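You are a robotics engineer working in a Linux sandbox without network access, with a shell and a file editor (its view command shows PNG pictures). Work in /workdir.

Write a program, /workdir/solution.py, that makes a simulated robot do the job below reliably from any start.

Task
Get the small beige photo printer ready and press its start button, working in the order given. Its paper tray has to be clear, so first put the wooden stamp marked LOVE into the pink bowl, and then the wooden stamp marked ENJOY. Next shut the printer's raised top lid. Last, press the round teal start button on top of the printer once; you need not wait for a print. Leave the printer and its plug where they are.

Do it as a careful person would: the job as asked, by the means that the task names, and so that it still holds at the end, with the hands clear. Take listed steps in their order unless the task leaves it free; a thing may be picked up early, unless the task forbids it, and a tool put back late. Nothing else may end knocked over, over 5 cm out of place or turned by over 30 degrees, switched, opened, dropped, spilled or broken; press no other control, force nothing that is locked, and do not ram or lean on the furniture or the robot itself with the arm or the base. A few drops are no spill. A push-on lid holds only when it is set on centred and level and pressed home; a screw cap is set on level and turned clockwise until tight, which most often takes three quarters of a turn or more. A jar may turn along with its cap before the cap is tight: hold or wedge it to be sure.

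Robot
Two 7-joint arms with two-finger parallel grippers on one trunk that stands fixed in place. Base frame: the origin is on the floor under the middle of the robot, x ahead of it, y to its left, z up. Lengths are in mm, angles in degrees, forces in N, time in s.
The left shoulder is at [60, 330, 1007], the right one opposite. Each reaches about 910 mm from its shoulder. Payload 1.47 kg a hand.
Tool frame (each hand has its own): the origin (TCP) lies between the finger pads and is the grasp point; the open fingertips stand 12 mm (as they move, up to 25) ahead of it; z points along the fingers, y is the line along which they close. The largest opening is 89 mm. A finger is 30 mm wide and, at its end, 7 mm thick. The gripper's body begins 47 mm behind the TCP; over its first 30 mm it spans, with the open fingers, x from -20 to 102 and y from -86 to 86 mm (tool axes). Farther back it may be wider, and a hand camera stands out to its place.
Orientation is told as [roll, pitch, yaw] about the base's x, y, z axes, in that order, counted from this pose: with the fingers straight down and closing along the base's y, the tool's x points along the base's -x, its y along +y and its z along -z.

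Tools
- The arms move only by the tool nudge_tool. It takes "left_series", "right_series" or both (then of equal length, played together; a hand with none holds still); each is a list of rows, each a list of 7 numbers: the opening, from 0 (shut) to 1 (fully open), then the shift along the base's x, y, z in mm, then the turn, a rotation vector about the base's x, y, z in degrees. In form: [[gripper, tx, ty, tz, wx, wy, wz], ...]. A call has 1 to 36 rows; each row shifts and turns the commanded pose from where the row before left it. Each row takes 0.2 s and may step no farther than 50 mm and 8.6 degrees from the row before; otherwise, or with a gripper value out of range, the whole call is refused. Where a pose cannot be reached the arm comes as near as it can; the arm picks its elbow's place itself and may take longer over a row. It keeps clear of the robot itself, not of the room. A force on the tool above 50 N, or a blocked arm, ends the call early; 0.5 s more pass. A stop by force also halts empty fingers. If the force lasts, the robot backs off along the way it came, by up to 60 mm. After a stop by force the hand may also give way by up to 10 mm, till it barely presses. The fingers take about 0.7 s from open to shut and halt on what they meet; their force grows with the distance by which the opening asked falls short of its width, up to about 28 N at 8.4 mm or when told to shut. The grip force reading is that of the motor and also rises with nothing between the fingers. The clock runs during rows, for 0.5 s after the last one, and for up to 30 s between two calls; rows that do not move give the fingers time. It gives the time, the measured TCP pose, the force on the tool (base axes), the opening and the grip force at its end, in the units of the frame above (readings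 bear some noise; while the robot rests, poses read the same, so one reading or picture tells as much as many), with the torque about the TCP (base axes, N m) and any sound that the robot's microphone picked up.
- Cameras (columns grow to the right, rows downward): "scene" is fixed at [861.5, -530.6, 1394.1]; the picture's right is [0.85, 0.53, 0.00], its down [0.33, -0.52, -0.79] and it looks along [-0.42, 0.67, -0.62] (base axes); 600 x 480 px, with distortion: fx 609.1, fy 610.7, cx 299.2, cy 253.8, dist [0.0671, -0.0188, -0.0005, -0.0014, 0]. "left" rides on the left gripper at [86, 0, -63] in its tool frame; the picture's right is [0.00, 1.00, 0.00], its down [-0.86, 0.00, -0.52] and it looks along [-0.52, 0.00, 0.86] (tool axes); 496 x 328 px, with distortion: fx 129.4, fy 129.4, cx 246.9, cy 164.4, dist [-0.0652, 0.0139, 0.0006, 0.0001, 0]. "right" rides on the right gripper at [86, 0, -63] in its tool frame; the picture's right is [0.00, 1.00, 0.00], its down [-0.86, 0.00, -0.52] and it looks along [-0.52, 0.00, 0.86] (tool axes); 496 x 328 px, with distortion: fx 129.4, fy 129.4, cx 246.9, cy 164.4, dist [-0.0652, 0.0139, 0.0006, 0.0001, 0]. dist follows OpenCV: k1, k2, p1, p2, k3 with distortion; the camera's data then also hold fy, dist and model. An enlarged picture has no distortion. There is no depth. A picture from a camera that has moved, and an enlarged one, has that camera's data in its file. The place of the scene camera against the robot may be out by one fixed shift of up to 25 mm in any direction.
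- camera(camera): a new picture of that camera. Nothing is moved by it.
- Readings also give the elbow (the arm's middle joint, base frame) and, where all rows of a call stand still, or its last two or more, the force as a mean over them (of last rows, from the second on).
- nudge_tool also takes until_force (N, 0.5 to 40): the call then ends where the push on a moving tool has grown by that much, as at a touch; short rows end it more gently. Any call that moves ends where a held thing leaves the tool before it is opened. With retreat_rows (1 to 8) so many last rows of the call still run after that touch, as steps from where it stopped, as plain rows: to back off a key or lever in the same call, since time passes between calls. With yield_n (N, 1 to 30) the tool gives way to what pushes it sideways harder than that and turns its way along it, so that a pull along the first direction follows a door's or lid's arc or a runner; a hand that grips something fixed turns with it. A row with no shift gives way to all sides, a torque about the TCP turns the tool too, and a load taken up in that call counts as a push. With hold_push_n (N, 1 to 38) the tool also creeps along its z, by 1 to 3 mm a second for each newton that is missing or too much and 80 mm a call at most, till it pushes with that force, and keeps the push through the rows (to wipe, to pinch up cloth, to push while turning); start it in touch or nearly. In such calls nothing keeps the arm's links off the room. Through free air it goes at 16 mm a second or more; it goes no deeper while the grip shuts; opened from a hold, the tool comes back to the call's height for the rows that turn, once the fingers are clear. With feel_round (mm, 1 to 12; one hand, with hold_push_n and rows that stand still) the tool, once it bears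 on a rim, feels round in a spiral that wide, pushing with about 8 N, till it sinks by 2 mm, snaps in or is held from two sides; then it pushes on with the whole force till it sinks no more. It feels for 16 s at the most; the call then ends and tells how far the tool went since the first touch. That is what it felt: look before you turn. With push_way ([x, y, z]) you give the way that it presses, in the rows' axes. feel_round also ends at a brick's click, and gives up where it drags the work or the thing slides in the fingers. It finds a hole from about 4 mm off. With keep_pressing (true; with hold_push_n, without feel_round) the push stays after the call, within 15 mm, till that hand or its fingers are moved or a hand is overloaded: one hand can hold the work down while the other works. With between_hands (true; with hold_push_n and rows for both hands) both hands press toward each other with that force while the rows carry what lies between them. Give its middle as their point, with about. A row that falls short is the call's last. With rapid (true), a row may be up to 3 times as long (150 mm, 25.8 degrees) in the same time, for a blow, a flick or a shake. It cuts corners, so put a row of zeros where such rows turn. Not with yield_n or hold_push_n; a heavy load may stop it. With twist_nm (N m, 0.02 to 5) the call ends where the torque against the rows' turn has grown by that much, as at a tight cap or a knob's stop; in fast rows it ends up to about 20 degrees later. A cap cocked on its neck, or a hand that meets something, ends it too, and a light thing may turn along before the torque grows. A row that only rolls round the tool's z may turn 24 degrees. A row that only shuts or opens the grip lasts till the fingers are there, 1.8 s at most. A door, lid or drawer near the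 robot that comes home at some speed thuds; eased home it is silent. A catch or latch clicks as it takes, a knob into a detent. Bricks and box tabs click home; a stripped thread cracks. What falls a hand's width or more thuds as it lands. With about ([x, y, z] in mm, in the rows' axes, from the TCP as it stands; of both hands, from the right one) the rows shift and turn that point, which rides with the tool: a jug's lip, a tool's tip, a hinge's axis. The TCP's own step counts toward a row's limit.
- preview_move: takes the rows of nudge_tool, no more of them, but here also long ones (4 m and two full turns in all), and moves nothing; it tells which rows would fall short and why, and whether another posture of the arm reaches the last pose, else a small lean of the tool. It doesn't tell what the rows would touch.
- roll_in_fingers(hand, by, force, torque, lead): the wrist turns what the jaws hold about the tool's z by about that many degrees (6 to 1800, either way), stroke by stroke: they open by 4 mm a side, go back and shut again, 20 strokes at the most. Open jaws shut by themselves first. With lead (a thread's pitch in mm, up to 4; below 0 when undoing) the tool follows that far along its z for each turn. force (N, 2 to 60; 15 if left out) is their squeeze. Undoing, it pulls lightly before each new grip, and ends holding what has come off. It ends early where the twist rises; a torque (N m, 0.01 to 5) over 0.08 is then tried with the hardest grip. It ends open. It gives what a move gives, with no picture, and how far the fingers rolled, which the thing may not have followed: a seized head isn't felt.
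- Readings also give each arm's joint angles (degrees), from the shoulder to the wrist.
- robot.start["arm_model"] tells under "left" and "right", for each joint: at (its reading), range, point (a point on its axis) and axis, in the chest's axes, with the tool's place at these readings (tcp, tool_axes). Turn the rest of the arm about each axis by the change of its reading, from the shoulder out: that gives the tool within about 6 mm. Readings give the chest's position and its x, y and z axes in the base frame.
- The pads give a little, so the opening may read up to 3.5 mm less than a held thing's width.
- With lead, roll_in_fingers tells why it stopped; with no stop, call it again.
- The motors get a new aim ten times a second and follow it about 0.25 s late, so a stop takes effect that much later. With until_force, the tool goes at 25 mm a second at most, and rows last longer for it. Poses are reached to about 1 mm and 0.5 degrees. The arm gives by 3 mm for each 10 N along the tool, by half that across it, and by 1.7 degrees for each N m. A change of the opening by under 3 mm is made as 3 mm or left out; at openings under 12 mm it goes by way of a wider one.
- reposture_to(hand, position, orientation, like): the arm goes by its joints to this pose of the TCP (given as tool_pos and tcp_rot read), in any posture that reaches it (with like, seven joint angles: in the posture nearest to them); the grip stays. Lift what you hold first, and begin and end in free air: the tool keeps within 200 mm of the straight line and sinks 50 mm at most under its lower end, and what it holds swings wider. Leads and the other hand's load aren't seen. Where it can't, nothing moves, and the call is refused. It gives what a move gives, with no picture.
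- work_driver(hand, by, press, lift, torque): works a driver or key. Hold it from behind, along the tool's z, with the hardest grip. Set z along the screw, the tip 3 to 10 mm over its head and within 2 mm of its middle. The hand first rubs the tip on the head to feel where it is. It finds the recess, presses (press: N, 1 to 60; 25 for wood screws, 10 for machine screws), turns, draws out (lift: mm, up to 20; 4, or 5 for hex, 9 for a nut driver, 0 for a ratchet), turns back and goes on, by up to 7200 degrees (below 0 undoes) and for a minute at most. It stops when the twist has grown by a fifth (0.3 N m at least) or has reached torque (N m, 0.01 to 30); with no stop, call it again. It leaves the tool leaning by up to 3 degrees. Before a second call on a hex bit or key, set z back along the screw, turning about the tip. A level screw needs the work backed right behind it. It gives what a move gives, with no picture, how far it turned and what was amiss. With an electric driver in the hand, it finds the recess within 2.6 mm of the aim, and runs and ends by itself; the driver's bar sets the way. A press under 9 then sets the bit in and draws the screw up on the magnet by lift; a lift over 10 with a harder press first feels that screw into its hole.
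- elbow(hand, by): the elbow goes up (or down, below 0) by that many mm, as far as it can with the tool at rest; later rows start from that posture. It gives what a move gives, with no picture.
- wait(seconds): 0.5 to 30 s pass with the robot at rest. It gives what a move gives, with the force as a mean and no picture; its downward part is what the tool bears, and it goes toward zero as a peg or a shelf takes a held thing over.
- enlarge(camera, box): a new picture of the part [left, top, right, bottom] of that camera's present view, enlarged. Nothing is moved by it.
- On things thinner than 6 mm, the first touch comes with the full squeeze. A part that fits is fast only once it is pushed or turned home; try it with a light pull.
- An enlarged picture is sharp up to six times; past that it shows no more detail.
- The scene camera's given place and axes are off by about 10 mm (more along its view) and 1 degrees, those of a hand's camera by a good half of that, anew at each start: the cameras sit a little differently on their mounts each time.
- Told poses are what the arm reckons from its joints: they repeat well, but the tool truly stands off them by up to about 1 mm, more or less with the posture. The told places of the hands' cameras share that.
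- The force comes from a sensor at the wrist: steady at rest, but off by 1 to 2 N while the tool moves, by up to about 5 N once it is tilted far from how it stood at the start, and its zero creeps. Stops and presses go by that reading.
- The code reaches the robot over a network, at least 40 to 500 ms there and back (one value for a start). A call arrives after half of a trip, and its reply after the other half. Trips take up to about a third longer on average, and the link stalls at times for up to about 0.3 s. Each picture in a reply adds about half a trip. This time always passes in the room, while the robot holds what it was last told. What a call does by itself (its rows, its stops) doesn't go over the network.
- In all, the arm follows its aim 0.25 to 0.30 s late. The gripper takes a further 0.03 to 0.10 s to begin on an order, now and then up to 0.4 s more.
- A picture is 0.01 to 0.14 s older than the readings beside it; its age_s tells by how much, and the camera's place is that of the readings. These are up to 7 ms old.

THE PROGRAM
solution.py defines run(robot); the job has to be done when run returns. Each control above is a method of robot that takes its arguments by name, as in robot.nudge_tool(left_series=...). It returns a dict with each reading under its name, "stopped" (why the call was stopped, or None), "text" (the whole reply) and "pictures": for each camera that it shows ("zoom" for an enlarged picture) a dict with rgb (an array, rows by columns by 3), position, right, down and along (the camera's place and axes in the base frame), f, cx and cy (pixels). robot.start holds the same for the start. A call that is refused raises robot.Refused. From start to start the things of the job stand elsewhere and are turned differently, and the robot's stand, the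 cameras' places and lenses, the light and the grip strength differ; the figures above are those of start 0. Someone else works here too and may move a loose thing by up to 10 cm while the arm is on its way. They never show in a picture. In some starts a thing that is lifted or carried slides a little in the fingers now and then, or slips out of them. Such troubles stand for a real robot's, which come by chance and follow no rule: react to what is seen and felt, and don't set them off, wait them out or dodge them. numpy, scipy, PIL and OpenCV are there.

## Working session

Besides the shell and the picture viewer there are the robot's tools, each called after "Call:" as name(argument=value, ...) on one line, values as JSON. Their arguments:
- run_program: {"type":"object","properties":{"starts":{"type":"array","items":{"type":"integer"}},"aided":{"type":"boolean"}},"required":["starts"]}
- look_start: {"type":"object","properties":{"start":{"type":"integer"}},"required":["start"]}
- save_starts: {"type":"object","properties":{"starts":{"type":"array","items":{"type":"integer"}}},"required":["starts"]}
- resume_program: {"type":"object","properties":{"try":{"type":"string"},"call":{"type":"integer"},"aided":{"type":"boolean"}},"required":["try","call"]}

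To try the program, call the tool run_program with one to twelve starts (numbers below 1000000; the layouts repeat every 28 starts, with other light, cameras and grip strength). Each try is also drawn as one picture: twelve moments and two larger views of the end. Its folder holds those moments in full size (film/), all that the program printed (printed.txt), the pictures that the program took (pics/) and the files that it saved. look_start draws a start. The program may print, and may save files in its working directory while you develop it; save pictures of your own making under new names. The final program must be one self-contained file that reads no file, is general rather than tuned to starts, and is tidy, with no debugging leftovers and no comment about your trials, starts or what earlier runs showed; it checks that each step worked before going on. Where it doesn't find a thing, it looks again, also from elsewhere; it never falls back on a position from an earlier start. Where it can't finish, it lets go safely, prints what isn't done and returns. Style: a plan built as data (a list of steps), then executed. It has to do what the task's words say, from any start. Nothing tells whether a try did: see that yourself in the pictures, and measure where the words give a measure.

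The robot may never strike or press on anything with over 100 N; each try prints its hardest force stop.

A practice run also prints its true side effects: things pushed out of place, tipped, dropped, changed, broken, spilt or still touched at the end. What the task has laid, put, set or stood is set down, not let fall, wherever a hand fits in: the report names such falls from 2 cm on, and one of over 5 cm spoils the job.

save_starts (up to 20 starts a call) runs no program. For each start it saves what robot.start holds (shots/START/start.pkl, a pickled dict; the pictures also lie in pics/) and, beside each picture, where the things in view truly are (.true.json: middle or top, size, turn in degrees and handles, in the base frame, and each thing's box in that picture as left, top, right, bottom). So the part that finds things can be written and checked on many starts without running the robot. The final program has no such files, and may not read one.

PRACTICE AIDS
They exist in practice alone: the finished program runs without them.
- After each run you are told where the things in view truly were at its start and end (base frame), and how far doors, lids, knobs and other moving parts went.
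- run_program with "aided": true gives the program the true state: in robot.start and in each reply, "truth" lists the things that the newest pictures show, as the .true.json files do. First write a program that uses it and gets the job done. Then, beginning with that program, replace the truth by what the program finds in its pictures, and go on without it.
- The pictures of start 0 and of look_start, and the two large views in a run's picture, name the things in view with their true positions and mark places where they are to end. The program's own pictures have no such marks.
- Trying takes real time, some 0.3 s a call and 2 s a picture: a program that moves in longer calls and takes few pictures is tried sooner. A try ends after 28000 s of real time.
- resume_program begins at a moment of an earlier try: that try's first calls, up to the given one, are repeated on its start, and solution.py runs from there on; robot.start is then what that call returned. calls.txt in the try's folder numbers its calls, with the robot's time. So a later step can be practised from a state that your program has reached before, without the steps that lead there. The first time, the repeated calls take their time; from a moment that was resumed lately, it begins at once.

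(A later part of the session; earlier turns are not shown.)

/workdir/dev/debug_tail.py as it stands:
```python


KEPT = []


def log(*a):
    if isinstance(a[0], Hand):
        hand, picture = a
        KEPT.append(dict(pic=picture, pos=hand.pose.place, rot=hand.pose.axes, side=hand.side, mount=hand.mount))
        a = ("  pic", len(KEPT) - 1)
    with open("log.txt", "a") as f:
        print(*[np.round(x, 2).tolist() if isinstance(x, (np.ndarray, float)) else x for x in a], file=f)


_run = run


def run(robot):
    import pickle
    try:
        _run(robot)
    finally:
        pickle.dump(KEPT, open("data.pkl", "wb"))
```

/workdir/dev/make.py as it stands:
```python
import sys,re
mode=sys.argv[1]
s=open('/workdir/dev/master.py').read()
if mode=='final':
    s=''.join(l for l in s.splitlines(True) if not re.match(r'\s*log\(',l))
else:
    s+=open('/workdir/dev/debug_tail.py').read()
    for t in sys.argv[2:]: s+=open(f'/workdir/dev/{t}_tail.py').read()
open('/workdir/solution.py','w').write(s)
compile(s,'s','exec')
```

Call:
run_program(starts=[364,371,378,383,386,390])

```text
start 364: the program ran to its end; ended at 124 s after 70 calls; force stops 0; side effects: none; picture: runs/025_start364/film.png
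truly, at the start (base frame, mm): love stamp middle [640.0, -80.0, 799.0], turned -90.0 degrees; pink bead bowl middle [516.0, 95.0, 780.0], turned -46.0 degrees; enjoy stamp middle [695.0, -80.0, 799.0], turned -90.0 degrees; printer lid middle [839.0, -80.0, 859.0], turned to 44.7 degrees (shut 0.0, open 100.0); print key middle [776.0, -142.0, 831.0], slid to -0.0 (shut 0.0, open 3.0)
truly, at the end (base frame, mm): love stamp middle [503.0, 97.0, 784.0], turned -97.0 degrees; pink bead bowl middle [516.0, 95.0, 780.0], turned -46.0 degrees; enjoy stamp middle [536.0, 92.0, 794.0], turned -98.0 degrees; printer lid middle [839.0, -80.0, 859.0], turned to 44.5 degrees (shut 0.0, open 100.0); print key middle [776.0, -142.0, 831.0], slid to -0.0 (shut 0.0, open 3.0)
truly, parts that move: printer lid turns from 0 (shut) to 100 (open) degrees: 44.7 at the start, 44.5 to 44.7 on the way, 44.5 at the end; print key slides from 0 (shut) to 3 (open) mm: -0 at the start, -0 to -0 on the way, -0 at the end; pink page turns from 0 (shut) to 186 (open) degrees: 10.6 at the start, 10.6 to 10.6 on the way, 10.6 at the end; teal page turns from 0 (shut) to 182 (open) degrees: 6.8 at the start, 6.8 to 6.8 on the way, 6.8 at the end; gold dotted page turns from 0 (shut) to 178 (open) degrees: 3.2 at the start, 3.2 to 3.2 on the way, 3.2 at the end; album cover turns from 0 (shut) to 194 (open) degrees: 139.3 at the start, 139.3 to 139.3 on the way, 139.3 at the end
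Trying to put the stamp ENJOY into the bowl: the bowl is gone from where it was.
Done.

start 371: the program ran to its end; ended at 144 s after 66 calls; force stops 0; side effects: none; picture: runs/025_start371/film.png
truly, at the start (base frame, mm): love stamp middle [640.0, -30.0, 799.0], turned -90.0 degrees; pink bead bowl middle [550.0, 329.0, 780.0], turned 136.0 degrees; enjoy stamp middle [695.0, -30.0, 799.0], turned -90.0 degrees; printer lid middle [839.0, -30.0, 859.0], turned to 44.7 degrees (shut 0.0, open 100.0); print key middle [776.0, -92.0, 831.0], slid to -0.0 (shut 0.0, open 3.0)
truly, at the end (base frame, mm): love stamp middle [539.0, 332.0, 784.0], turned -101.0 degrees; pink bead bowl middle [553.0, 329.0, 780.0], turned 135.0 degrees; enjoy stamp middle [570.0, 326.0, 794.0], turned -100.0 degrees; printer lid middle [839.0, -30.0, 859.0], turned to 44.5 degrees (shut 0.0, open 100.0); print key middle [776.0, -92.0, 831.0], slid to -0.0 (shut 0.0, open 3.0)
truly, parts that move: printer lid turns from 0 (shut) to 100 (open) degrees: 44.7 at the start, 44.5 to 44.7 on the way, 44.5 at the end; print key slides from 0 (shut) to 3 (open) mm: -0 at the start, -0 to -0 on the way, -0 at the end; pink page turns from 0 (shut) to 186 (open) degrees: 10.6 at the start, 10.6 to 10.6 on the way, 10.6 at the end; teal page turns from 0 (shut) to 182 (open) degrees: 6.8 at the start, 6.8 to 6.8 on the way, 6.8 at the end; gold dotted page turns from 0 (shut) to 178 (open) degrees: 3.2 at the start, 3.2 to 3.2 on the way, 3.2 at the end; album cover turns from 0 (shut) to 194 (open) degrees: 139.3 at the start, 139.3 to 139.3 on the way, 139.3 at the end
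Trying to put the stamp ENJOY into the bowl: the stamp slipped out of the fingers.
Done.

start 378: the program ran to its end; ended at 88 s after 52 calls; force stops 0; side effects: none; picture: runs/025_start378/film.png
truly, at the start (base frame, mm): love stamp middle [640.0, -80.0, 799.0], turned -90.0 degrees; pink bead bowl middle [512.0, 186.0, 780.0], turned -127.0 degrees; enjoy stamp middle [695.0, -80.0, 799.0], turned -90.0 degrees; printer lid middle [839.0, -80.0, 859.0], turned to 44.7 degrees (shut 0.0, open 100.0); print key middle [776.0, -142.0, 831.0], slid to -0.0 (shut 0.0, open 3.0)
truly, at the end (base frame, mm): love stamp middle [498.0, 186.0, 784.0], turned -88.0 degrees; pink bead bowl middle [513.0, 186.0, 780.0], turned -127.0 degrees; enjoy stamp middle [531.0, 187.0, 796.0], turned -88.0 degrees; printer lid middle [839.0, -80.0, 859.0], turned to 44.6 degrees (shut 0.0, open 100.0); print key middle [776.0, -142.0, 831.0], slid to -0.0 (shut 0.0, open 3.0)
truly, parts that move: printer lid turns from 0 (shut) to 100 (open) degrees: 44.7 at the start, 44.6 to 44.7 on the way, 44.6 at the end; print key slides from 0 (shut) to 3 (open) mm: -0 at the start, -0 to -0 on the way, -0 at the end; pink page turns from 0 (shut) to 186 (open) degrees: 10.6 at the start, 10.6 to 10.6 on the way, 10.6 at the end; teal page turns from 0 (shut) to 182 (open) degrees: 6.8 at the start, 6.8 to 6.8 on the way, 6.8 at the end; gold dotted page turns from 0 (shut) to 178 (open) degrees: 3.2 at the start, 3.2 to 3.2 on the way, 3.2 at the end; album cover turns from 0 (shut) to 194 (open) degrees: 139.3 at the start, 139.3 to 139.3 on the way, 139.3 at the end
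Done.

start 383: the program ran to its end; ended at 86 s after 50 calls; force stops 0; side effects: none; picture: runs/025_start383/film.png
truly, at the start (base frame, mm): love stamp middle [590.0, -30.0, 799.0], turned -90.0 degrees; pink bead bowl middle [472.0, 211.0, 780.0], turned -67.0 degrees; enjoy stamp middle [645.0, -30.0, 799.0], turned -90.0 degrees; printer lid middle [789.0, -30.0, 859.0], turned to 44.7 degrees (shut 0.0, open 100.0); print key middle [726.0, -92.0, 831.0], slid to -0.0 (shut 0.0, open 3.0)
truly, at the end (base frame, mm): love stamp middle [459.0, 212.0, 784.0], turned -98.0 degrees; pink bead bowl middle [474.0, 210.0, 780.0], turned -68.0 degrees; enjoy stamp middle [490.0, 208.0, 793.0], turned -96.0 degrees; printer lid middle [789.0, -30.0, 859.0], turned to 44.6 degrees (shut 0.0, open 100.0); print key middle [726.0, -92.0, 831.0], slid to -0.0 (shut 0.0, open 3.0)
truly, parts that move: printer lid turns from 0 (shut) to 100 (open) degrees: 44.7 at the start, 44.6 to 44.7 on the way, 44.6 at the end; print key slides from 0 (shut) to 3 (open) mm: -0 at the start, -0 to -0 on the way, -0 at the end; pink page turns from 0 (shut) to 186 (open) degrees: 10.6 at the start, 10.6 to 10.6 on the way, 10.6 at the end; teal page turns from 0 (shut) to 182 (open) degrees: 6.8 at the start, 6.8 to 6.8 on the way, 6.8 at the end; gold dotted page turns from 0 (shut) to 178 (open) degrees: 3.2 at the start, 3.2 to 3.2 on the way, 3.2 at the end; album cover turns from 0 (shut) to 194 (open) degrees: 139.3 at the start, 139.3 to 139.3 on the way, 139.3 at the end
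Done.

start 386: the program ran to its end; ended at 151 s after 68 calls; force stops 0; side effects: none; picture: runs/025_start386/film.png
truly, at the start (base frame, mm): love stamp middle [640.0, -130.0, 799.0], turned -90.0 degrees; pink bead bowl middle [549.0, 232.0, 780.0], turned -10.0 degrees; enjoy stamp middle [695.0, -130.0, 799.0], turned -90.0 degrees; printer lid middle [839.0, -130.0, 859.0], turned to 44.7 degrees (shut 0.0, open 100.0); print key middle [776.0, -192.0, 831.0], slid to -0.0 (shut 0.0, open 3.0)
truly, at the end (base frame, mm): love stamp middle [536.0, 238.0, 784.0], turned -111.0 degrees; pink bead bowl middle [550.0, 232.0, 780.0], turned -10.0 degrees; enjoy stamp middle [567.0, 226.0, 794.0], turned -111.0 degrees; printer lid middle [839.0, -130.0, 859.0], turned to 44.4 degrees (shut 0.0, open 100.0); print key middle [776.0, -192.0, 831.0], slid to -0.0 (shut 0.0, open 3.0)
truly, parts that move: printer lid turns from 0 (shut) to 100 (open) degrees: 44.7 at the start, 44.4 to 44.7 on the way, 44.4 at the end; print key slides from 0 (shut) to 3 (open) mm: -0 at the start, -0 to -0 on the way, -0 at the end; pink page turns from 0 (shut) to 186 (open) degrees: 10.6 at the start, 10.6 to 10.6 on the way, 10.6 at the end; teal page turns from 0 (shut) to 182 (open) degrees: 6.8 at the start, 6.8 to 6.8 on the way, 6.8 at the end; gold dotted page turns from 0 (shut) to 178 (open) degrees: 3.2 at the start, 3.2 to 3.2 on the way, 3.2 at the end; album cover turns from 0 (shut) to 194 (open) degrees: 139.3 at the start, 139.3 to 139.3 on the way, 139.3 at the end
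Trying to put the stamp LOVE into the bowl: the bowl is gone from where it was.
Done.

start 390: the program ran to its end; ended at 100 s after 50 calls; force stops 0; side effects: none; picture: runs/025_start390/film.png
truly, at the start (base frame, mm): love stamp middle [640.0, -80.0, 799.0], turned -90.0 degrees; pink bead bowl middle [502.0, 217.0, 780.0], turned 174.0 degrees; enjoy stamp middle [695.0, -80.0, 799.0], turned -90.0 degrees; printer lid middle [839.0, -80.0, 859.0], turned to 44.7 degrees (shut 0.0, open 100.0); print key middle [776.0, -142.0, 831.0], slid to -0.0 (shut 0.0, open 3.0)
truly, at the end (base frame, mm): love stamp middle [489.0, 218.0, 784.0], turned -94.0 degrees; pink bead bowl middle [504.0, 217.0, 780.0], turned 175.0 degrees; enjoy stamp middle [520.0, 216.0, 795.0], turned -94.0 degrees; printer lid middle [839.0, -80.0, 859.0], turned to 44.6 degrees (shut 0.0, open 100.0); print key middle [776.0, -142.0, 831.0], slid to -0.0 (shut 0.0, open 3.0)
truly, parts that move: printer lid turns from 0 (shut) to 100 (open) degrees: 44.7 at the start, 44.6 to 44.7 on the way, 44.6 at the end; print key slides from 0 (shut) to 3 (open) mm: -0 at the start, -0 to -0 on the way, -0 at the end; pink page turns from 0 (shut) to 186 (open) degrees: 10.6 at the start, 10.6 to 10.6 on the way, 10.6 at the end; teal page turns from 0 (shut) to 182 (open) degrees: 6.8 at the start, 6.8 to 6.8 on the way, 6.8 at the end; gold dotted page turns from 0 (shut) to 178 (open) degrees: 3.2 at the start, 3.2 to 3.2 on the way, 3.2 at the end; album cover turns from 0 (shut) to 194 (open) degrees: 139.3 at the start, 139.3 to 139.3 on the way, 139.3 at the end
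Done.
```

```bash
cd /workdir && for r in runs/025_start*; do echo "${r:5}: "; grep "^bowl\|MOVED\|TROUBLE\|^rest" $r/log.txt | sed -n '/MOVED/,$p' | awk '/^bowl/{printf "%s/%s ",$(NF-1),$NF; next}{printf "| %s | ",$0}'; echo; done
```

```text
025_start364: 
| MOVED [20.93, 60.21, -0.0] | 0.21/0.83 0.15/0.62 0.14/0.46 | rest -18.57 | 0.22/1.0 | MOVED [-66.53, -8.55, -0.0] | 0.07/0.14 0.05/0.06 0.02/0.08 | TROUBLE the bowl is gone from where it was | 0.22/1.0 0.22/1.0 0.14/0.76 0.12/0.57 | rest 1.53 | 0.17/1.0 
025_start371: 
| MOVED [31.39, -37.27, -0.0] | 0.24/0.89 0.16/0.67 0.15/0.68 | rest -17.38 | 0.21/1.0 | MOVED [-22.29, -73.68, -0.0] | | TROUBLE the stamp slipped out of the fingers | 0.2/0.93 0.21/1.0 0.12/0.78 0.11/0.68 | rest -4.54 | 0.17/1.0 
025_start378: 
| MOVED [34.16, 63.15, -0.0] | 0.23/0.65 0.16/0.62 0.14/0.42 | rest -18.29 | 0.22/1.0 | MOVED [-31.75, -37.71, -0.0] | 0.11/0.42 0.14/0.74 0.13/0.61 | rest -2.16 | 0.17/1.0 
025_start383: 
| MOVED [-9.56, 41.54, -0.0] | 0.14/0.75 0.16/0.65 0.16/0.61 | rest -17.59 | 0.21/1.0 | MOVED [-42.13, -34.15, -0.0] | 0.05/0.36 0.11/0.78 0.11/0.6 | rest -4.53 | 0.17/1.0 
025_start386: 
| MOVED [-52.17, 53.91, -0.0] | 0.09/0.18 0.02/0.12 0.02/0.06 | TROUBLE the bowl is gone from where it was | 0.21/0.94 0.24/1.0 0.15/0.64 0.15/0.68 | rest -17.39 | 0.22/1.0 | MOVED [38.81, -45.23, -0.0] | 0.18/0.81 0.13/0.78 0.11/0.62 | rest -7.03 | 0.17/1.0 
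025_start390: 
| MOVED [-26.78, 84.9, -0.0] | 0.22/0.82 0.15/0.72 0.15/0.72 | rest -17.71 | 0.21/1.0 | MOVED [-38.9, 46.15, -0.0] | 0.1/0.47 0.12/0.82 0.11/0.65 | rest -6.38 | 0.17/1.0 
```

```bash
cd /workdir && python3 dev/make.py final && wc -l solution.py && grep -n "log(" solution.py; awk 'length>120{print FILENAME": "FNR}' solution.py; sed -n 1,330p solution.py
```

```text
926 solution.py
210:        self.colours = np.log(blurred(picture["rgb"].astype(np.float32), 0.7) + 6)
"""Readies the photo printer and starts it: both stamps into the pink bowl, the lid shut, the button pressed.

Lengths are in mm and angles in degrees. The things are found by fitting models of them to the pictures of
the hand cameras, each of which is first calibrated on its own open fingers.
"""
from collections import namedtuple
from contextlib import suppress

import cv2
import numpy as np
from scipy.optimize import least_squares
from scipy.spatial.transform import Rotation

UP = np.array([0.0, 0.0, 1.0])


class Trouble(Exception):
    """A step did not work out."""


# ---------------------------------------------------------------------------------------------- geometry

def turn(vector):
    return Rotation.from_rotvec(vector, degrees=True).as_matrix()


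def wrapped(angle):
    return (angle + 180) % 360 - 180


def apart(a, b):
    """The distance between two points as seen from above."""
    return np.hypot(a[0] - b[0], a[1] - b[1])


class Pose:
    """A place and three axes (the columns). Calling it takes points from its own frame to the outer one."""

    def __init__(self, place=(0, 0, 0), axes=np.eye(3)):
        self.place, self.axes = np.array(place, float), axes

    def __call__(self, points):
        return np.asarray(points) @ self.axes.T + self.place

    def __matmul__(self, other):
        return Pose(self(other.place), self.axes @ other.axes)

    def inverse(self):
        return Pose(-self.place @ self.axes, self.axes.T)

    def changed(self, change):
        return self @ Pose(change[:3], turn(change[3:]))

    def raised(self, height):
        return Pose(self.place + height * UP, self.axes)

    @property
    def yaw(self):
        return np.degrees(np.arctan2(-self.axes[0, 1], self.axes[1, 1]))


def level(x, y, z, yaw=0.0):
    return Pose([x, y, z], turn(yaw * UP))


def leaning(lean):
    """The tool with its fingers leaning ahead and its camera in front; at 30 degrees that looks straight down."""
    return Pose(axes=turn([0, -lean, 0]) @ np.diag([1.0, -1.0, -1.0]))


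def ring(x, y, z, radius, corners):
    angles = np.linspace(0, 2 * np.pi, corners + 1)
    return np.column_stack([x + radius * np.cos(angles), y + radius * np.sin(angles), np.full(corners + 1, z)])


def rectangle(x_from, x_to, half_width, z):
    return np.array([(x_to, half_width, z), (x_from, half_width, z), (x_from, -half_width, z),
                     (x_to, -half_width, z), (x_to, half_width, z)])


def edges_of(*lines, spacing):
    """Short pieces of the polylines, as pairs of points. Seen from above, the lighter side is on their left."""
    pieces = []
    for line in map(np.array, lines):
        for a, b in zip(line, line[1:]):
            count = max(1, round(np.linalg.norm(b - a) / spacing))
            pieces += [[a + (b - a) * (i + part) / count for part in (0.4, 0.6)] for i in range(count)]
    return np.array(pieces)


# ------------------------------------------------------------------------------------------------ models

# The gripper, in the tool's frame.
FULL_OPENING = 89.0
FINGER = np.array([(-14.3, 44.35, -24), (-14.3, 44.35, 11.2), (15, 44.35, 11.2), (15, 51.8, 11.2), (15, 51.8, -4.5)])
FINGER_EDGES = edges_of(FINGER, FINGER[::-1] * [1, -1, 1], spacing=1.5)
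FINGERTIP = Pose([-15, 0, 25])  # the lowest corner of the shut, leaning fingers
PADS = Pose([0, 0, 20])  # where the pads bear on a stamp

# The printer, from a point on its top between lamp and button, with x toward its back.
PRINTER_HEIGHT, TRAY_HEIGHT = 69.0, 25.0
BUTTON = np.array([0.0, -62.0, 5.0])
HINGE = np.array([90.0, 0.0, 2.0])
BODY = rectangle(-20, 105, 90.3, 0)
TRAY = rectangle(-159.5, -25, 55.5, TRAY_HEIGHT - PRINTER_HEIGHT)
BUTTON_EDGES = edges_of(ring(*BUTTON, 8, 16)[::-1], spacing=5)
PRINTER_EDGES = np.concatenate([BUTTON_EDGES, edges_of(
    ring(0.5, 60, 0, 2.5, 8)[::-1], TRAY[:4], BODY[[2, 3, 0, 1]], spacing=5)])
LID_LENGTH, LID_THICKNESS = 74.0, 4.0

BOWL_RADIUS, BOWL_HEIGHT = 54.0, 41.0
RIM_EDGES = edges_of(ring(0, 0, 0, BOWL_RADIUS, 72), spacing=5)

# A stamp, from its middle, with x toward the head of its letters and z out of the face that bears them.
STAMP = np.array([34.0, 58.0, 28.0])
STAMP_TOP = Pose(UP * STAMP[2] / 2)
LABEL = STAMP_TOP(np.dstack([*np.mgrid[9.75:-10:-0.5, 21.75:-22:-0.5], np.zeros((40, 88))]))
TILTS = [(0, 0, 0), (0, 25, 0), (0, -25, 0), (0, 45, 0), (0, -45, 0), (22, 0, 0), (-22, 0, 0)]


def letter_o(x, half_width):
    corner = [(0.3, 5.4), (0.8, 4.7), (1, 3.2)]
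    side = corner + [(a, -b) for a, b in corner[::-1]]
    return [(x + a * half_width, b) for a, b in side + [(-a, -b) for a, b in side] + side[:1]]


def letter_e(left, right):
    return [(right, -5.3), (left, -5.3), (left, -0.3), (right - 1, -0.3), (left, -0.3), (left, 5.3), (right, 5.3)]


WORDS = {  # the width of the upright strokes, and the strokes as points to the right and downward
    "LOVE": (2.2, [[(-17, -5.4), (-17, 5.3), (-12.2, 5.3)], letter_o(-5.4, 3.6),
                   [(1.8, -5.4), (5.4, 5.4), (9, -5.4)], letter_e(13.2, 17.9)]),
    "ENJOY": (1.8, [letter_e(-17.4, -13.5), [(-10.4, 5.4), (-10.4, -5.4), (-5.1, 5.4), (-5.1, -5.4)],
                    [(-0.2, -5.4), (-0.2, 3.8), (-1, 5.3), (-2.5, 5.3)], letter_o(6.5, 2.9),
                    [(12.2, -5.4), (15.2, 1.2), (15.2, 5.4), (15.2, 1.2), (18.1, -5.4)]]),
}


def lettering(word, scale, blur):
    """A picture of the word, 44 by 20 mm, at scale pixels a mm."""
    width, strokes = WORDS[word]
    stretch = np.array([10, 10 * width / 1.2])  # drawn tall and then squeezed, which thins the level strokes
    canvas = np.ones((round(20 * stretch[1]), 440), np.float32)
    for stroke in strokes:
        points = (np.array(stroke) + [22, 10]) * stretch - 0.5
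        cv2.polylines(canvas, [np.round(points).astype(np.int32)], False, 0, round(10 * width))
    canvas = cv2.GaussianBlur(canvas, (0, 0), blur * stretch[0], sigmaY=blur * stretch[1])
    return cv2.resize(canvas, (44 * scale, 20 * scale), interpolation=cv2.INTER_AREA)


# ------------------------------------------------------------------------------------------------ vision

def sample(image, pixels):
    grid = pixels.reshape(-1, pixels.shape[-2], 2).astype(np.float32)
    return cv2.remap(image, grid, None, cv2.INTER_LINEAR, borderMode=cv2.BORDER_REPLICATE).reshape(pixels.shape[:-1])


def blurred(image, sigma):
    return cv2.GaussianBlur(image, (0, 0), sigma)


class Lens:
    """The camera of an undistorted picture, corrected by how it sits on its mount (a shift and a turn)."""

    def __init__(self, picture, mount):
        u, _, vt = np.linalg.svd([picture["right"], picture["down"], picture["along"]])
        self.pose = Pose(picture["position"], (u @ vt).T).changed(mount)
        self.f, self.centre = picture["f"], np.array([picture["cx"], picture["cy"]])

    def project(self, points):
        local = self.pose.inverse()(points)
        return local[..., :2] / np.maximum(local[..., 2:], 1) * self.f + self.centre

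    def pixel_size(self, point):
        return max(self.pose.inverse()(point)[2], 40) / self.f

    def at_height(self, point, z):
        """Where the line of sight through a point is at the height z."""
        ray = point - self.pose.place
        return self.pose.place + ray * (z - self.pose.place[2]) / ray[2]

    def edges(self, pieces):
        """The pixels of pieces of edge, and their normals toward the lighter side."""
        ends = self.project(pieces)
        along = ends[..., 1, :] - ends[..., 0, :]
        return ends.mean(-2), along[..., ::-1] * [1, -1] / (np.linalg.norm(along, axis=-1, keepdims=True) + 1e-9)

    def contrast(self, image, pieces, gap):
        """From -1 to 1: how clearly the image steps up across the pieces, for each set of them."""
        pixels, normals = self.edges(pieces)
        rise = sample(image, pixels + gap * normals) - sample(image, pixels - gap * normals)
        return np.clip(4 * rise, -1, 1).mean(-1)

    def flatten(self, image, plane, width, height, scale):
        """The part of a plane round its origin as seen from straight above, x upward, at scale pixels a mm."""
        size = round(width * scale), round(height * scale)
        right, down = -plane.axes[:, 1] / scale, -plane.axes[:, 0] / scale
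        corner = plane.place - right * (size[0] - 1) / 2 - down * (size[1] - 1) / 2
        lens = np.array([[self.f, 0, self.centre[0]], [0, self.f, self.centre[1]], [0, 0, 1]])
        mapping = lens @ self.pose.axes.T @ np.column_stack([right, down, corner - self.pose.place])
        return cv2.warpPerspective(image, mapping, size, flags=cv2.INTER_LINEAR | cv2.WARP_INVERSE_MAP)


class View(Lens):
    """A picture with its camera. Colours are logarithms, so that their differences don't depend on the light."""

    def __init__(self, picture, mount):
        super().__init__(picture, mount)
        self.colours = np.log(blurred(picture["rgb"].astype(np.float32), 0.7) + 6)
        self.light = self.colours.mean(2)

    def tint(self, red, green, blue):
        values = self.colours @ np.float32([red, green, blue])
        return values - np.median(values)

    def spots(self, image, near, radius, inner, outer, count):
        """The places, level with near and round it, where the image is most raised in one ring against another."""
        half = round(outer[1] / 2)
        distance = 2 * np.hypot(*np.mgrid[-half:half + 1, -half:half + 1])
        rings = [(low <= distance) & (distance < high) for low, high in (inner, outer)]
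        size = 2 * radius + 4 * half + 2
        scores = cv2.matchTemplate(self.flatten(image, Pose(near), size, size, 0.5),
                                   np.float32(rings[0] / rings[0].sum() - rings[1] / rings[1].sum()), cv2.TM_CCORR)
        for _ in range(count):
            _, score, _, (column, row) = cv2.minMaxLoc(scores)
            yield near + np.array([radius - 2 * row, radius - 2 * column, 0]), score
            cv2.circle(scores, (column, row), half, 0, -1)


def fit_edges(image, edges, guess, spread, reaches):
    """Draws a model's edges onto steps in the image, from ever nearer; edges(values) gives pixels and normals.

    Returns the model's values and the share of its edges that the image bears out."""
    values = guess = np.array(guess, float)
    for reach in reaches:
        pixels, normals = edges(values)
        offsets = np.arange(-reach, reach + 0.1, 0.25)
        line = pixels[:, None] + offsets[:, None] * normals[:, None]
        rise = sample(image, line + normals[:, None]) - sample(image, line - normals[:, None])
        best = np.arange(len(line)), (rise * (1 - 0.4 * (offsets / reach) ** 2)).argmax(1)
        used = (rise[best] > 0.08) & ((pixels > 2) & (pixels < np.array(image.shape[::-1]) - 3)).all(1)

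        def gaps(trial):
            return ((edges(trial)[0] - line[best]) * normals).sum(1)[used]

        values = least_squares(lambda trial: np.append(gaps(trial), 2 * (trial - guess) / spread),
                               values, loss="cauchy", f_scale=reach / 3).x
    return values, (np.abs(gaps(values)) < 1.5).sum() / len(used)


def find_mount(picture, tool):
    """How the camera sits on its mount, from where it shows the open fingers; None if it doesn't show them well."""
    view, fingers = View(picture, np.zeros(6)), tool(FINGER_EDGES)
    shifts = np.mgrid[-18:19:1.5, -18:19:1.5, -33:34:3].reshape(3, -1).T
    scores = view.contrast(view.light, fingers[::2] - (shifts @ view.pose.axes.T)[:, None, None], 4)
    mount, share = fit_edges(view.light, lambda values: Lens(picture, values).edges(fingers),
                             [*shifts[scores.argmax()], 0, 0, 0], [20, 20, 20, 0.5, 0.5, 0.5], (5, 3, 2))
    return mount if share > 0.7 else None


def fit_printer(view, guess):
    values, share = fit_edges(view.colours[..., 0], lambda values: view.edges(level(*values)(PRINTER_EDGES)),
                              [*guess.place, guess.yaw], 20, (12, 6, 3, 2))
    return level(*values) if share > 0.45 else None


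def find_printer(view, near, radius):
    """The printer, as the teal spot round which its outline fits best."""
    yaws = np.arange(0, 360, 2.0)
    turned = np.array([level(0, 0, 0, yaw)(PRINTER_EDGES[::2] - BUTTON) for yaw in yaws])
    found = []
    for spot, _ in view.spots(np.clip(view.tint(-1, 0.6, 0.4), 0, 0.4), near, radius, (0, 6), (11, 18), 5):
        for z in near[2] + np.arange(-72, 73, 6):
            button = view.at_height(spot, z)
            scores = view.contrast(view.colours[..., 0], turned + button, 4)
            found.append((scores.max(), level(*button, yaws[scores.argmax()]) @ Pose(-BUTTON)))
    score, printer = max(found, key=lambda pair: pair[0])
    return printer if score > 0.5 else None


def find_button(view, printer):
    shift, share = fit_edges(view.colours[..., 0], lambda xy: view.edges(printer(BUTTON_EDGES) + [*xy, 0]),
                             [0, 0], 20, (12, 5, 3))
    return printer(BUTTON) + [*shift, 0] if share > 0.6 else None


def lid_at(printer, angle):
    return printer @ Pose(HINGE, turn([0, angle, 0]))


def lid_angle(view, printer):
    """How far the lid stands open: the angles at which its front edge would lie over the dark bay are too small."""
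    across = np.linspace(-45, 45, 31)[:, None] * [0, 1, 0]
    angles = np.arange(0.0, 65.0)
    fronts = np.array([lid_at(printer, angle)(across + [-LID_LENGTH, 0, -2]) for angle in angles])
    casing = np.median(sample(view.light, view.project(printer(across))))
    dark = np.median(sample(view.light, view.project(fronts)), axis=1) < casing - 0.9
    return angles[dark].max() if dark.any() else 0.0


def find_bowl(view, near, radius, least_share=0.6):
    """The middle of the bowl's rim, within radius of a point at the rim's height."""
    pink = view.tint(1, -2, 1)
    for spot, score in view.spots(blurred(np.clip(pink, 0, 0.25), 1.5), near, radius, (32, 50), (58, 74), 3):
        pixel = view.pixel_size(spot)
        middle, share = fit_edges(pink + view.light / 2, lambda xy: view.edges(RIM_EDGES + [*xy, near[2]]),
                                  spot[:2], 20, (8 / pixel, 4 / pixel, 3))
        if score > 0.05 and share > least_share:
            return np.append(middle, near[2])
    return None


def find_filling(view, bowl):
    """The square millimetres within the bowl's rim that are not pink, as points in the bowl's frame."""
    grid = np.mgrid[-52:53, -52:53, 0:1].reshape(3, -1).T
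    radii = np.linalg.norm(grid, axis=1)
    pink = sample(blurred(view.tint(1, -2, 1), 1.5), view.project(bowl(grid)))
    wall = np.median(pink[(46 < radii) & (radii < 52)])
    return grid[(radii < 50) & (np.abs(pink - wall) > 0.24)]


def standardised(values):
    values = values.ravel().astype(float) - values.mean()
    return values / (np.linalg.norm(values) + 1e-9)


def match_word(view, ink, word, near, radius, tilt, give):
    """How well the word matches the ink within radius of a pose, turned any way, and the stamp's pose there.
```

```bash
cd /workdir && sed -n 330,660p solution.py
```

```text
    The stamp is tilted against that pose, and give tells by how much that tilt may be off."""
    pattern, found = lettering(word, 1, 0.7), []
    smooth = blurred(ink - 1, 0.5 / view.pixel_size((near @ STAMP_TOP).place))
    for z, yaw in np.mgrid[-14:15:14, 0:360:8].reshape(2, -1).T:
        guess = near @ level(0, 0, z, yaw) @ Pose(axes=turn(tilt))
        plan = view.flatten(smooth, guess @ STAMP_TOP, 44 + 2 * radius, 20 + 2 * radius, 1)
        plan[::2, ::2] += 0.03  # a faint grain, so that blank parts match nothing
        _, match, _, (column, row) = cv2.minMaxLoc(cv2.matchTemplate(plan, pattern, cv2.TM_CCOEFF_NORMED))
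        found.append((match, guess @ Pose([radius - row, radius - column, 0])))
    rough = max(found, key=lambda pair: pair[0])[1]
    pixel = view.pixel_size((rough @ STAMP_TOP).place)
    stiffness = (0.03 / np.array([30, 30, 30, give, give, 30])) ** 2
    steps, change = np.diag([0.2, 0.2, 0.6, 0.8, 0.8, 0.5]), np.zeros(6)
    for blur in (1.0, 0.3):
        pattern, smooth = standardised(lettering(word, 2, np.hypot(blur, 0.8 * pixel))), blurred(ink, blur / pixel)

        def misfit(trial):
            return standardised(sample(smooth, view.project(rough.changed(trial)(LABEL)))) - pattern

        for _ in range(8):
            slope = np.array([(misfit(change + step) - misfit(change - step)) / (2 * step.sum()) for step in steps])
            pull = slope @ misfit(change) + stiffness * change
            change -= np.linalg.solve(slope @ slope.T + np.diag(stiffness), pull)
    return 1 - misfit(change) @ misfit(change) / 2, rough.changed(change)


def read_word(view, word, near, radius):
    """The pose of the stamp that bears the word, within radius of a pose: level with that one, or else tilted."""
    reach = round(3 / view.pixel_size((near @ STAMP_TOP).place))
    ink = np.exp(view.light - cv2.morphologyEx(view.light, cv2.MORPH_CLOSE, np.ones((2 * reach + 1,) * 2)))
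    match, stamp = match_word(view, ink, word, near, radius, TILTS[0], 0.3)
    if match < 0.95:
        match, stamp = max((match_word(view, ink, word, near, radius, tilt, 10) for tilt in TILTS),
                           key=lambda pair: pair[0])
    return stamp if match > 0.85 else None


def find_blocks(view, near, radius, support):
    """The poses of things within radius of a pose that have a stamp's colour and outline but show no word.

    support(point) tells the height of what a thing would rest on there."""
    warm = view.tint(1.5, 0, -1)
    square = edges_of(rectangle(-0.5, 0.5, 0.5, 0), spacing=0.07)
    shapes = [(yaw, 33, length) for yaw in range(0, 180, 6) for length in (38, 58)]

    def outline(x, y, z, yaw, width, length):
        return level(x, y, z, yaw)(square * [width, length, 1])

    for spot, _ in view.spots(np.clip(warm, 0, 0.6), (near @ STAMP_TOP).place, radius, (0, 26), (36, 44), 5):
        spot = view.at_height(spot, support(spot) + 31)
        scores = view.contrast(warm, np.array([outline(*spot, *shape) for shape in shapes]), 5 / view.pixel_size(spot))
        values, share = fit_edges(warm, lambda values: view.edges(outline(*values)),
                                  [*spot, *shapes[scores.argmax()]], [20, 20, 0.1, 20, 10, 10], (12, 6, 3))
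        block = level(*values[:3], values[3] + 90 * (values[4] > values[5])) @ STAMP_TOP.inverse()
        fits = share > 0.7 and 22 < min(values[4:]) < 50 and max(values[4:]) < 75
        if fits and not any(read_word(view, word, block, 15) for word in WORDS):
            yield block


def find_clutter(view, harmless):
    """An image that is 1 on and near the outlines of things, except within the harmless outlines."""
    colours = blurred(view.colours, 1.0)
    steep = np.hypot(cv2.Sobel(colours, -1, 1, 0), cv2.Sobel(colours, -1, 0, 1)).max(2) > 0.4
    clutter = np.float32(steep)
    for points in harmless:
        hull = cv2.convexHull(np.int32(view.project(points)))
        cv2.fillConvexPoly(clutter, hull, 0)
        cv2.polylines(clutter, [hull], True, 0, 12)
    return cv2.dilate(clutter, np.ones((13, 13)))


# ------------------------------------------------------------------------------------------------- hands

WIDE, NEAR, FINGERS = [68, 34, 428, 272], [128, 80, 368, 240], [138, 150, 358, 294]  # parts of a camera's view
STILL = np.zeros(6)


class Hand:
    def __init__(self, robot, side):
        self.robot, self.side, self.reading = robot, side, robot.start
        outward = 1 if side == "left" else -1
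        self.shoulder = np.add(robot.start["chest position"], [60, 330 * outward, 0])
        self.rest = level(380, 380 * outward, self.shoulder[2] + 70) @ leaning(30)
        self.opening = FULL_OPENING
        self.load = None  # the width of what it holds
        self.mount = None
        self.clicks = 0

    def read(self, name):
        return self.reading[f"{self.side}_{name}"]

    @property
    def pose(self):
        axes = Rotation.from_euler("xyz", self.read("tcp_rot"), degrees=True).as_matrix()
        return Pose(self.read("tool_pos"), axes @ np.diag([-1.0, 1.0, -1.0]))

    @property
    def faces_ahead(self):
        return self.pose.axes[0, 0] > 0.5

    def bearing(self, point):
        return np.degrees(np.arctan2(point[1] - self.shoulder[1], point[0] - self.shoulder[0]))

    def reaches(self, *poses):
        """Whether the arm can bring its wrist to where these poses of the tool need it."""
        for pose in poses:
            along = pose.axes[:, 2]
            wrist = pose.place - 247 * along - self.shoulder
            across = wrist - along * (wrist @ along)
            if np.linalg.norm(wrist - 76 * across / np.linalg.norm(across)) > 638:
                return False
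        return True

    def play(self, steps, **options):
        """Runs steps (a shift and a turn each). Returns whether they ran to their end."""
        for first in range(0, len(steps), 36):
            rows = [[self.opening / FULL_OPENING, *map(float, step)] for step in steps[first:first + 36]]
            try:
                self.reading = self.robot.nudge_tool(**{f"{self.side}_series": rows}, **options)
            except self.robot.Refused as refusal:
                raise Trouble(f"the {self.side} arm refused to move ({refusal})") from refusal
            self.clicks += any("heard" in line and "click" in line for line in self.reading["text"].splitlines())
            if self.load and self.read("gripper_width") < self.load - 5:
                self.load = None
                raise Trouble("the stamp slipped out of the fingers")
            if self.reading["stopped"]:
                return False
        return True

    def steps_through(self, poses, pace):
        """The steps, of pace mm at most, that lead straight from one pose to the next."""
        steps = []
        for start, goal in zip([self.pose, *poses], poses):
            shift = goal.place - start.place
            rotation = Rotation.from_matrix(goal.axes @ start.axes.T).as_rotvec(degrees=True)
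            count = int(max(np.linalg.norm(shift) / pace, np.linalg.norm(rotation) / 7)) + 1
            steps += [np.append(shift, rotation) / count] * count
        return steps

    def move(self, *poses, pace=35, **options):
        """Goes through the poses, in free air."""
        if not self.play(self.steps_through(poses, pace) + [STILL], **options):
            raise Trouble(f"the {self.side} hand was stopped on its way")
        if np.linalg.norm(self.pose.place - poses[-1].place) > 3:
            self.play([STILL] * 3)
        if np.linalg.norm(self.pose.place - poses[-1].place) > 8:
            raise Trouble(f"the {self.side} hand cannot reach its goal")

    def lower(self, depth, force):
        """Goes down slowly until it touches something, by depth at most."""
        self.play(self.steps_through([self.pose.raised(-depth)], 2), until_force=force)

    def lifted_to(self, z):
        """Its pose, raised to the height z if it is below that."""
        return self.pose.raised(max(0, z - self.pose.place[2]))

    def grip(self, opening):
        self.opening, self.load = min(opening, FULL_OPENING), None
        self.play([STILL] * 2)

    def face_ahead(self):
        """Turns the camera to the front, the way that unwinds the last joint, and goes to rest."""
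        axis = self.robot.start["arm_model"][self.side]["axis"][6]
        way = -np.sign(self.read("joint angles")[6] * axis[2])
        self.move(level(*self.rest.place, -90 * way) @ leaning(0), self.rest)

    def picture(self, box):
        picture = self.robot.enlarge(camera=self.side, box=box)["pictures"]["zoom"]
        return picture

    def calibrate(self):
        """Finds how the camera sits on its mount, against other backgrounds if need be."""
        start = self.pose
        self.mount = find_mount(self.picture(FINGERS), start)
        for shift in ([-90, 0, 30], [-90, 100, 30], [-90, -100, 30]):
            if self.mount is None:
                self.move(Pose(start.place + shift, start.axes))
                self.mount = find_mount(self.picture(FINGERS), self.pose)
                self.move(start)
        if self.mount is None:
            raise Trouble(f"the {self.side} camera does not show the fingers well")

    def look(self, box=NEAR):
        if self.mount is None:
            self.calibrate()
        return View(self.picture(box), self.mount)


# --------------------------------------------------------------------------------------------------- job

VIEWPOINTS = [(500, 50), (560, -180), (560, 280), (640, 50), (450, -350), (450, 450)]
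HAND_SHADOW = np.array([(x, y, 35) for x in range(-30, 141, 10) for y in range(-90, 91, 10) if x < 40 or abs(y) < 50])
CARRY_HEIGHT = 35.0  # of a stamp's middle over the bowl's rim

# How a stamp is to lie in the bowl: the pads' place on it, its offset from the bowl's middle, its pitch, and the
# height of its middle over the rim.
Berth = namedtuple("Berth", "pads offset pitch height")

# How a stamp is taken: the hand, its pose, the stamp's pose in it (with y from pad to pad), and the width between.
Grasp = namedtuple("Grasp", "hand pose held span")


class Job:
    def __init__(self, robot):
        self.hands = [Hand(robot, "left"), Hand(robot, "right")]
        self.hand = self.hands[0]
        self.table = self.hand.shoulder[2] - 250  # a first guess, until the printer shows the true height
        self.printer = self.bowl = self.clutter = self.picked_from = None
        self.released = {}  # where each stamp last left the hand
        self.filling = []  # what the stamps in the bowl cover of it
        self.berth_yaw = 0.0
        self.lid_gap = np.inf
        self.pressed = False

    # Going about

    def hands_in_turn(self):
        return sorted(self.hands, key=lambda hand: hand is not self.hand)

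    def use(self, hand):
        if hand is not self.hand:
            self.withdraw()
            self.hand = hand

    def withdraw(self):
        self.hand.move(self.hand.lifted_to(self.table + 200), self.hand.rest)

    def hands_are_clear(self):
        return all(hand.pose.place[2] > self.table + 190 for hand in self.hands)

    def let_go(self):
        """Puts back whatever the hand holds and lifts the hand clear."""
        hand = self.hand
        with suppress(Trouble):
            if hand.load:
                hand.move(hand.lifted_to(self.picked_from.place[2] + 50), self.picked_from.raised(50))
        with suppress(Trouble):
            if hand.load:
                hand.lower(100, 2)
                hand.grip(hand.load + 8)
        with suppress(Trouble):
            hand.move(hand.lifted_to(self.table + 150), pace=15)

    def look_down(self, point, height, box=NEAR, yaw=0.0):
        """A view from straight above a point, with the camera at a height over the table."""
        pose = level(*point[:2], self.table + height, yaw) @ Pose([-43, 0, -98]) @ leaning(30)
        for hand in self.hands_in_turn():
            if hand.reaches(pose):
                self.use(hand)
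                hand.opening = FULL_OPENING
                hand.move(hand.lifted_to(min(pose.place[2], self.table + 150)), pose)
                return hand.look(box)
        raise Trouble("neither hand gets there to look")

    def search(self, name, find, first=(), height=330, box=WIDE):
        """Looks from one place after another till find(view, point under the camera) gives something."""
        for point in [*first, *VIEWPOINTS]:
            with suppress(Trouble):
                found = find(self.look_down(point, height, box), point[:2])
                if found is not None:
                    return found
        raise Trouble(f"the {name} is not to be seen")

    def get_ready(self):
        for hand in self.hands:
            if not hand.faces_ahead:
                hand.face_ahead()

    def is_ready(self):
        return all(hand.faces_ahead for hand in self.hands)

    # Finding things

    def find_the_printer(self):
        def find(view, point):
            if self.bowl is None:
                self.bowl = find_bowl(view, np.append(point, self.table + BOWL_HEIGHT), 400, 0.3)
            rough = find_printer(view, np.append(point, self.table + PRINTER_HEIGHT), 400)
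            return rough and fit_printer(self.look_down(rough([-40, 0, 0]), 300), rough)

        self.printer = self.search("printer", find)
        self.table = self.printer.place[2] - PRINTER_HEIGHT

    def find_the_bowl(self):
        def find(view, point):
            bowl = find_bowl(view, np.append(point, self.table + BOWL_HEIGHT), 350)
            if bowl is not None and apart(bowl, point) > 60:
                view = self.look_down(bowl, 330, WIDE)
                bowl = find_bowl(view, bowl, 120)
            if bowl is not None:
                tray = self.printer(np.vstack([TRAY, TRAY + UP * STAMP[2], TRAY - UP * TRAY_HEIGHT]))
                self.clutter = view, find_clutter(view, [tray, ring(*bowl, BOWL_RADIUS, 24)])
            return bowl

        self.bowl = self.search("pink bowl", find, [] if self.bowl is None else [self.bowl])

    def support(self, points):
        """The height of what is at or close by each point: the printer, the bowl, the tray or the bare table."""
        local = self.printer.inverse()(points)[..., :2]
        printer, tray = (abs(local - [42, 0]) < [75, 102]).all(-1), (abs(local + [92, 0]) < [70, 58]).all(-1)
        bowl = np.linalg.norm((points - self.bowl)[..., :2], axis=-1) < BOWL_RADIUS + 3
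        return self.table + np.select([printer, bowl, tray], [PRINTER_HEIGHT, BOWL_HEIGHT, TRAY_HEIGHT])

    def over_printer(self, points):
        return self.support(points) > self.table + PRINTER_HEIGHT - 1

    def sight(self, view, word, near, radius):
        """The stamp's pose, by its word or, since it may have tumbled once it has left the hand, by its outline."""
        stamp = read_word(view, word, near, radius)
        if stamp or word not in self.released:
            return stamp
        for block in find_blocks(view, near, radius, self.support):
            if apart(block.place, self.bowl) > 40 and not self.over_printer(block.place):
                return block
        return None

    def find_stamp(self, word):
        def find(view, point):
            stamp = self.sight(view, word, level(*point, self.table + TRAY_HEIGHT), 170)
            if stamp and word in self.released:  # only from straight above is an outline that of the top alone
                stamp = self.sight(self.look_down(stamp.place, 270), word, Pose(stamp.place), 30)
            return stamp

        places = [self.released[word]] if word in self.released else []
        return self.search(f"stamp {word}", find, places + [self.printer([-95, 0, 0]), self.bowl], 270, NEAR)

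    # The stamps

    @property
    def berth(self):
```

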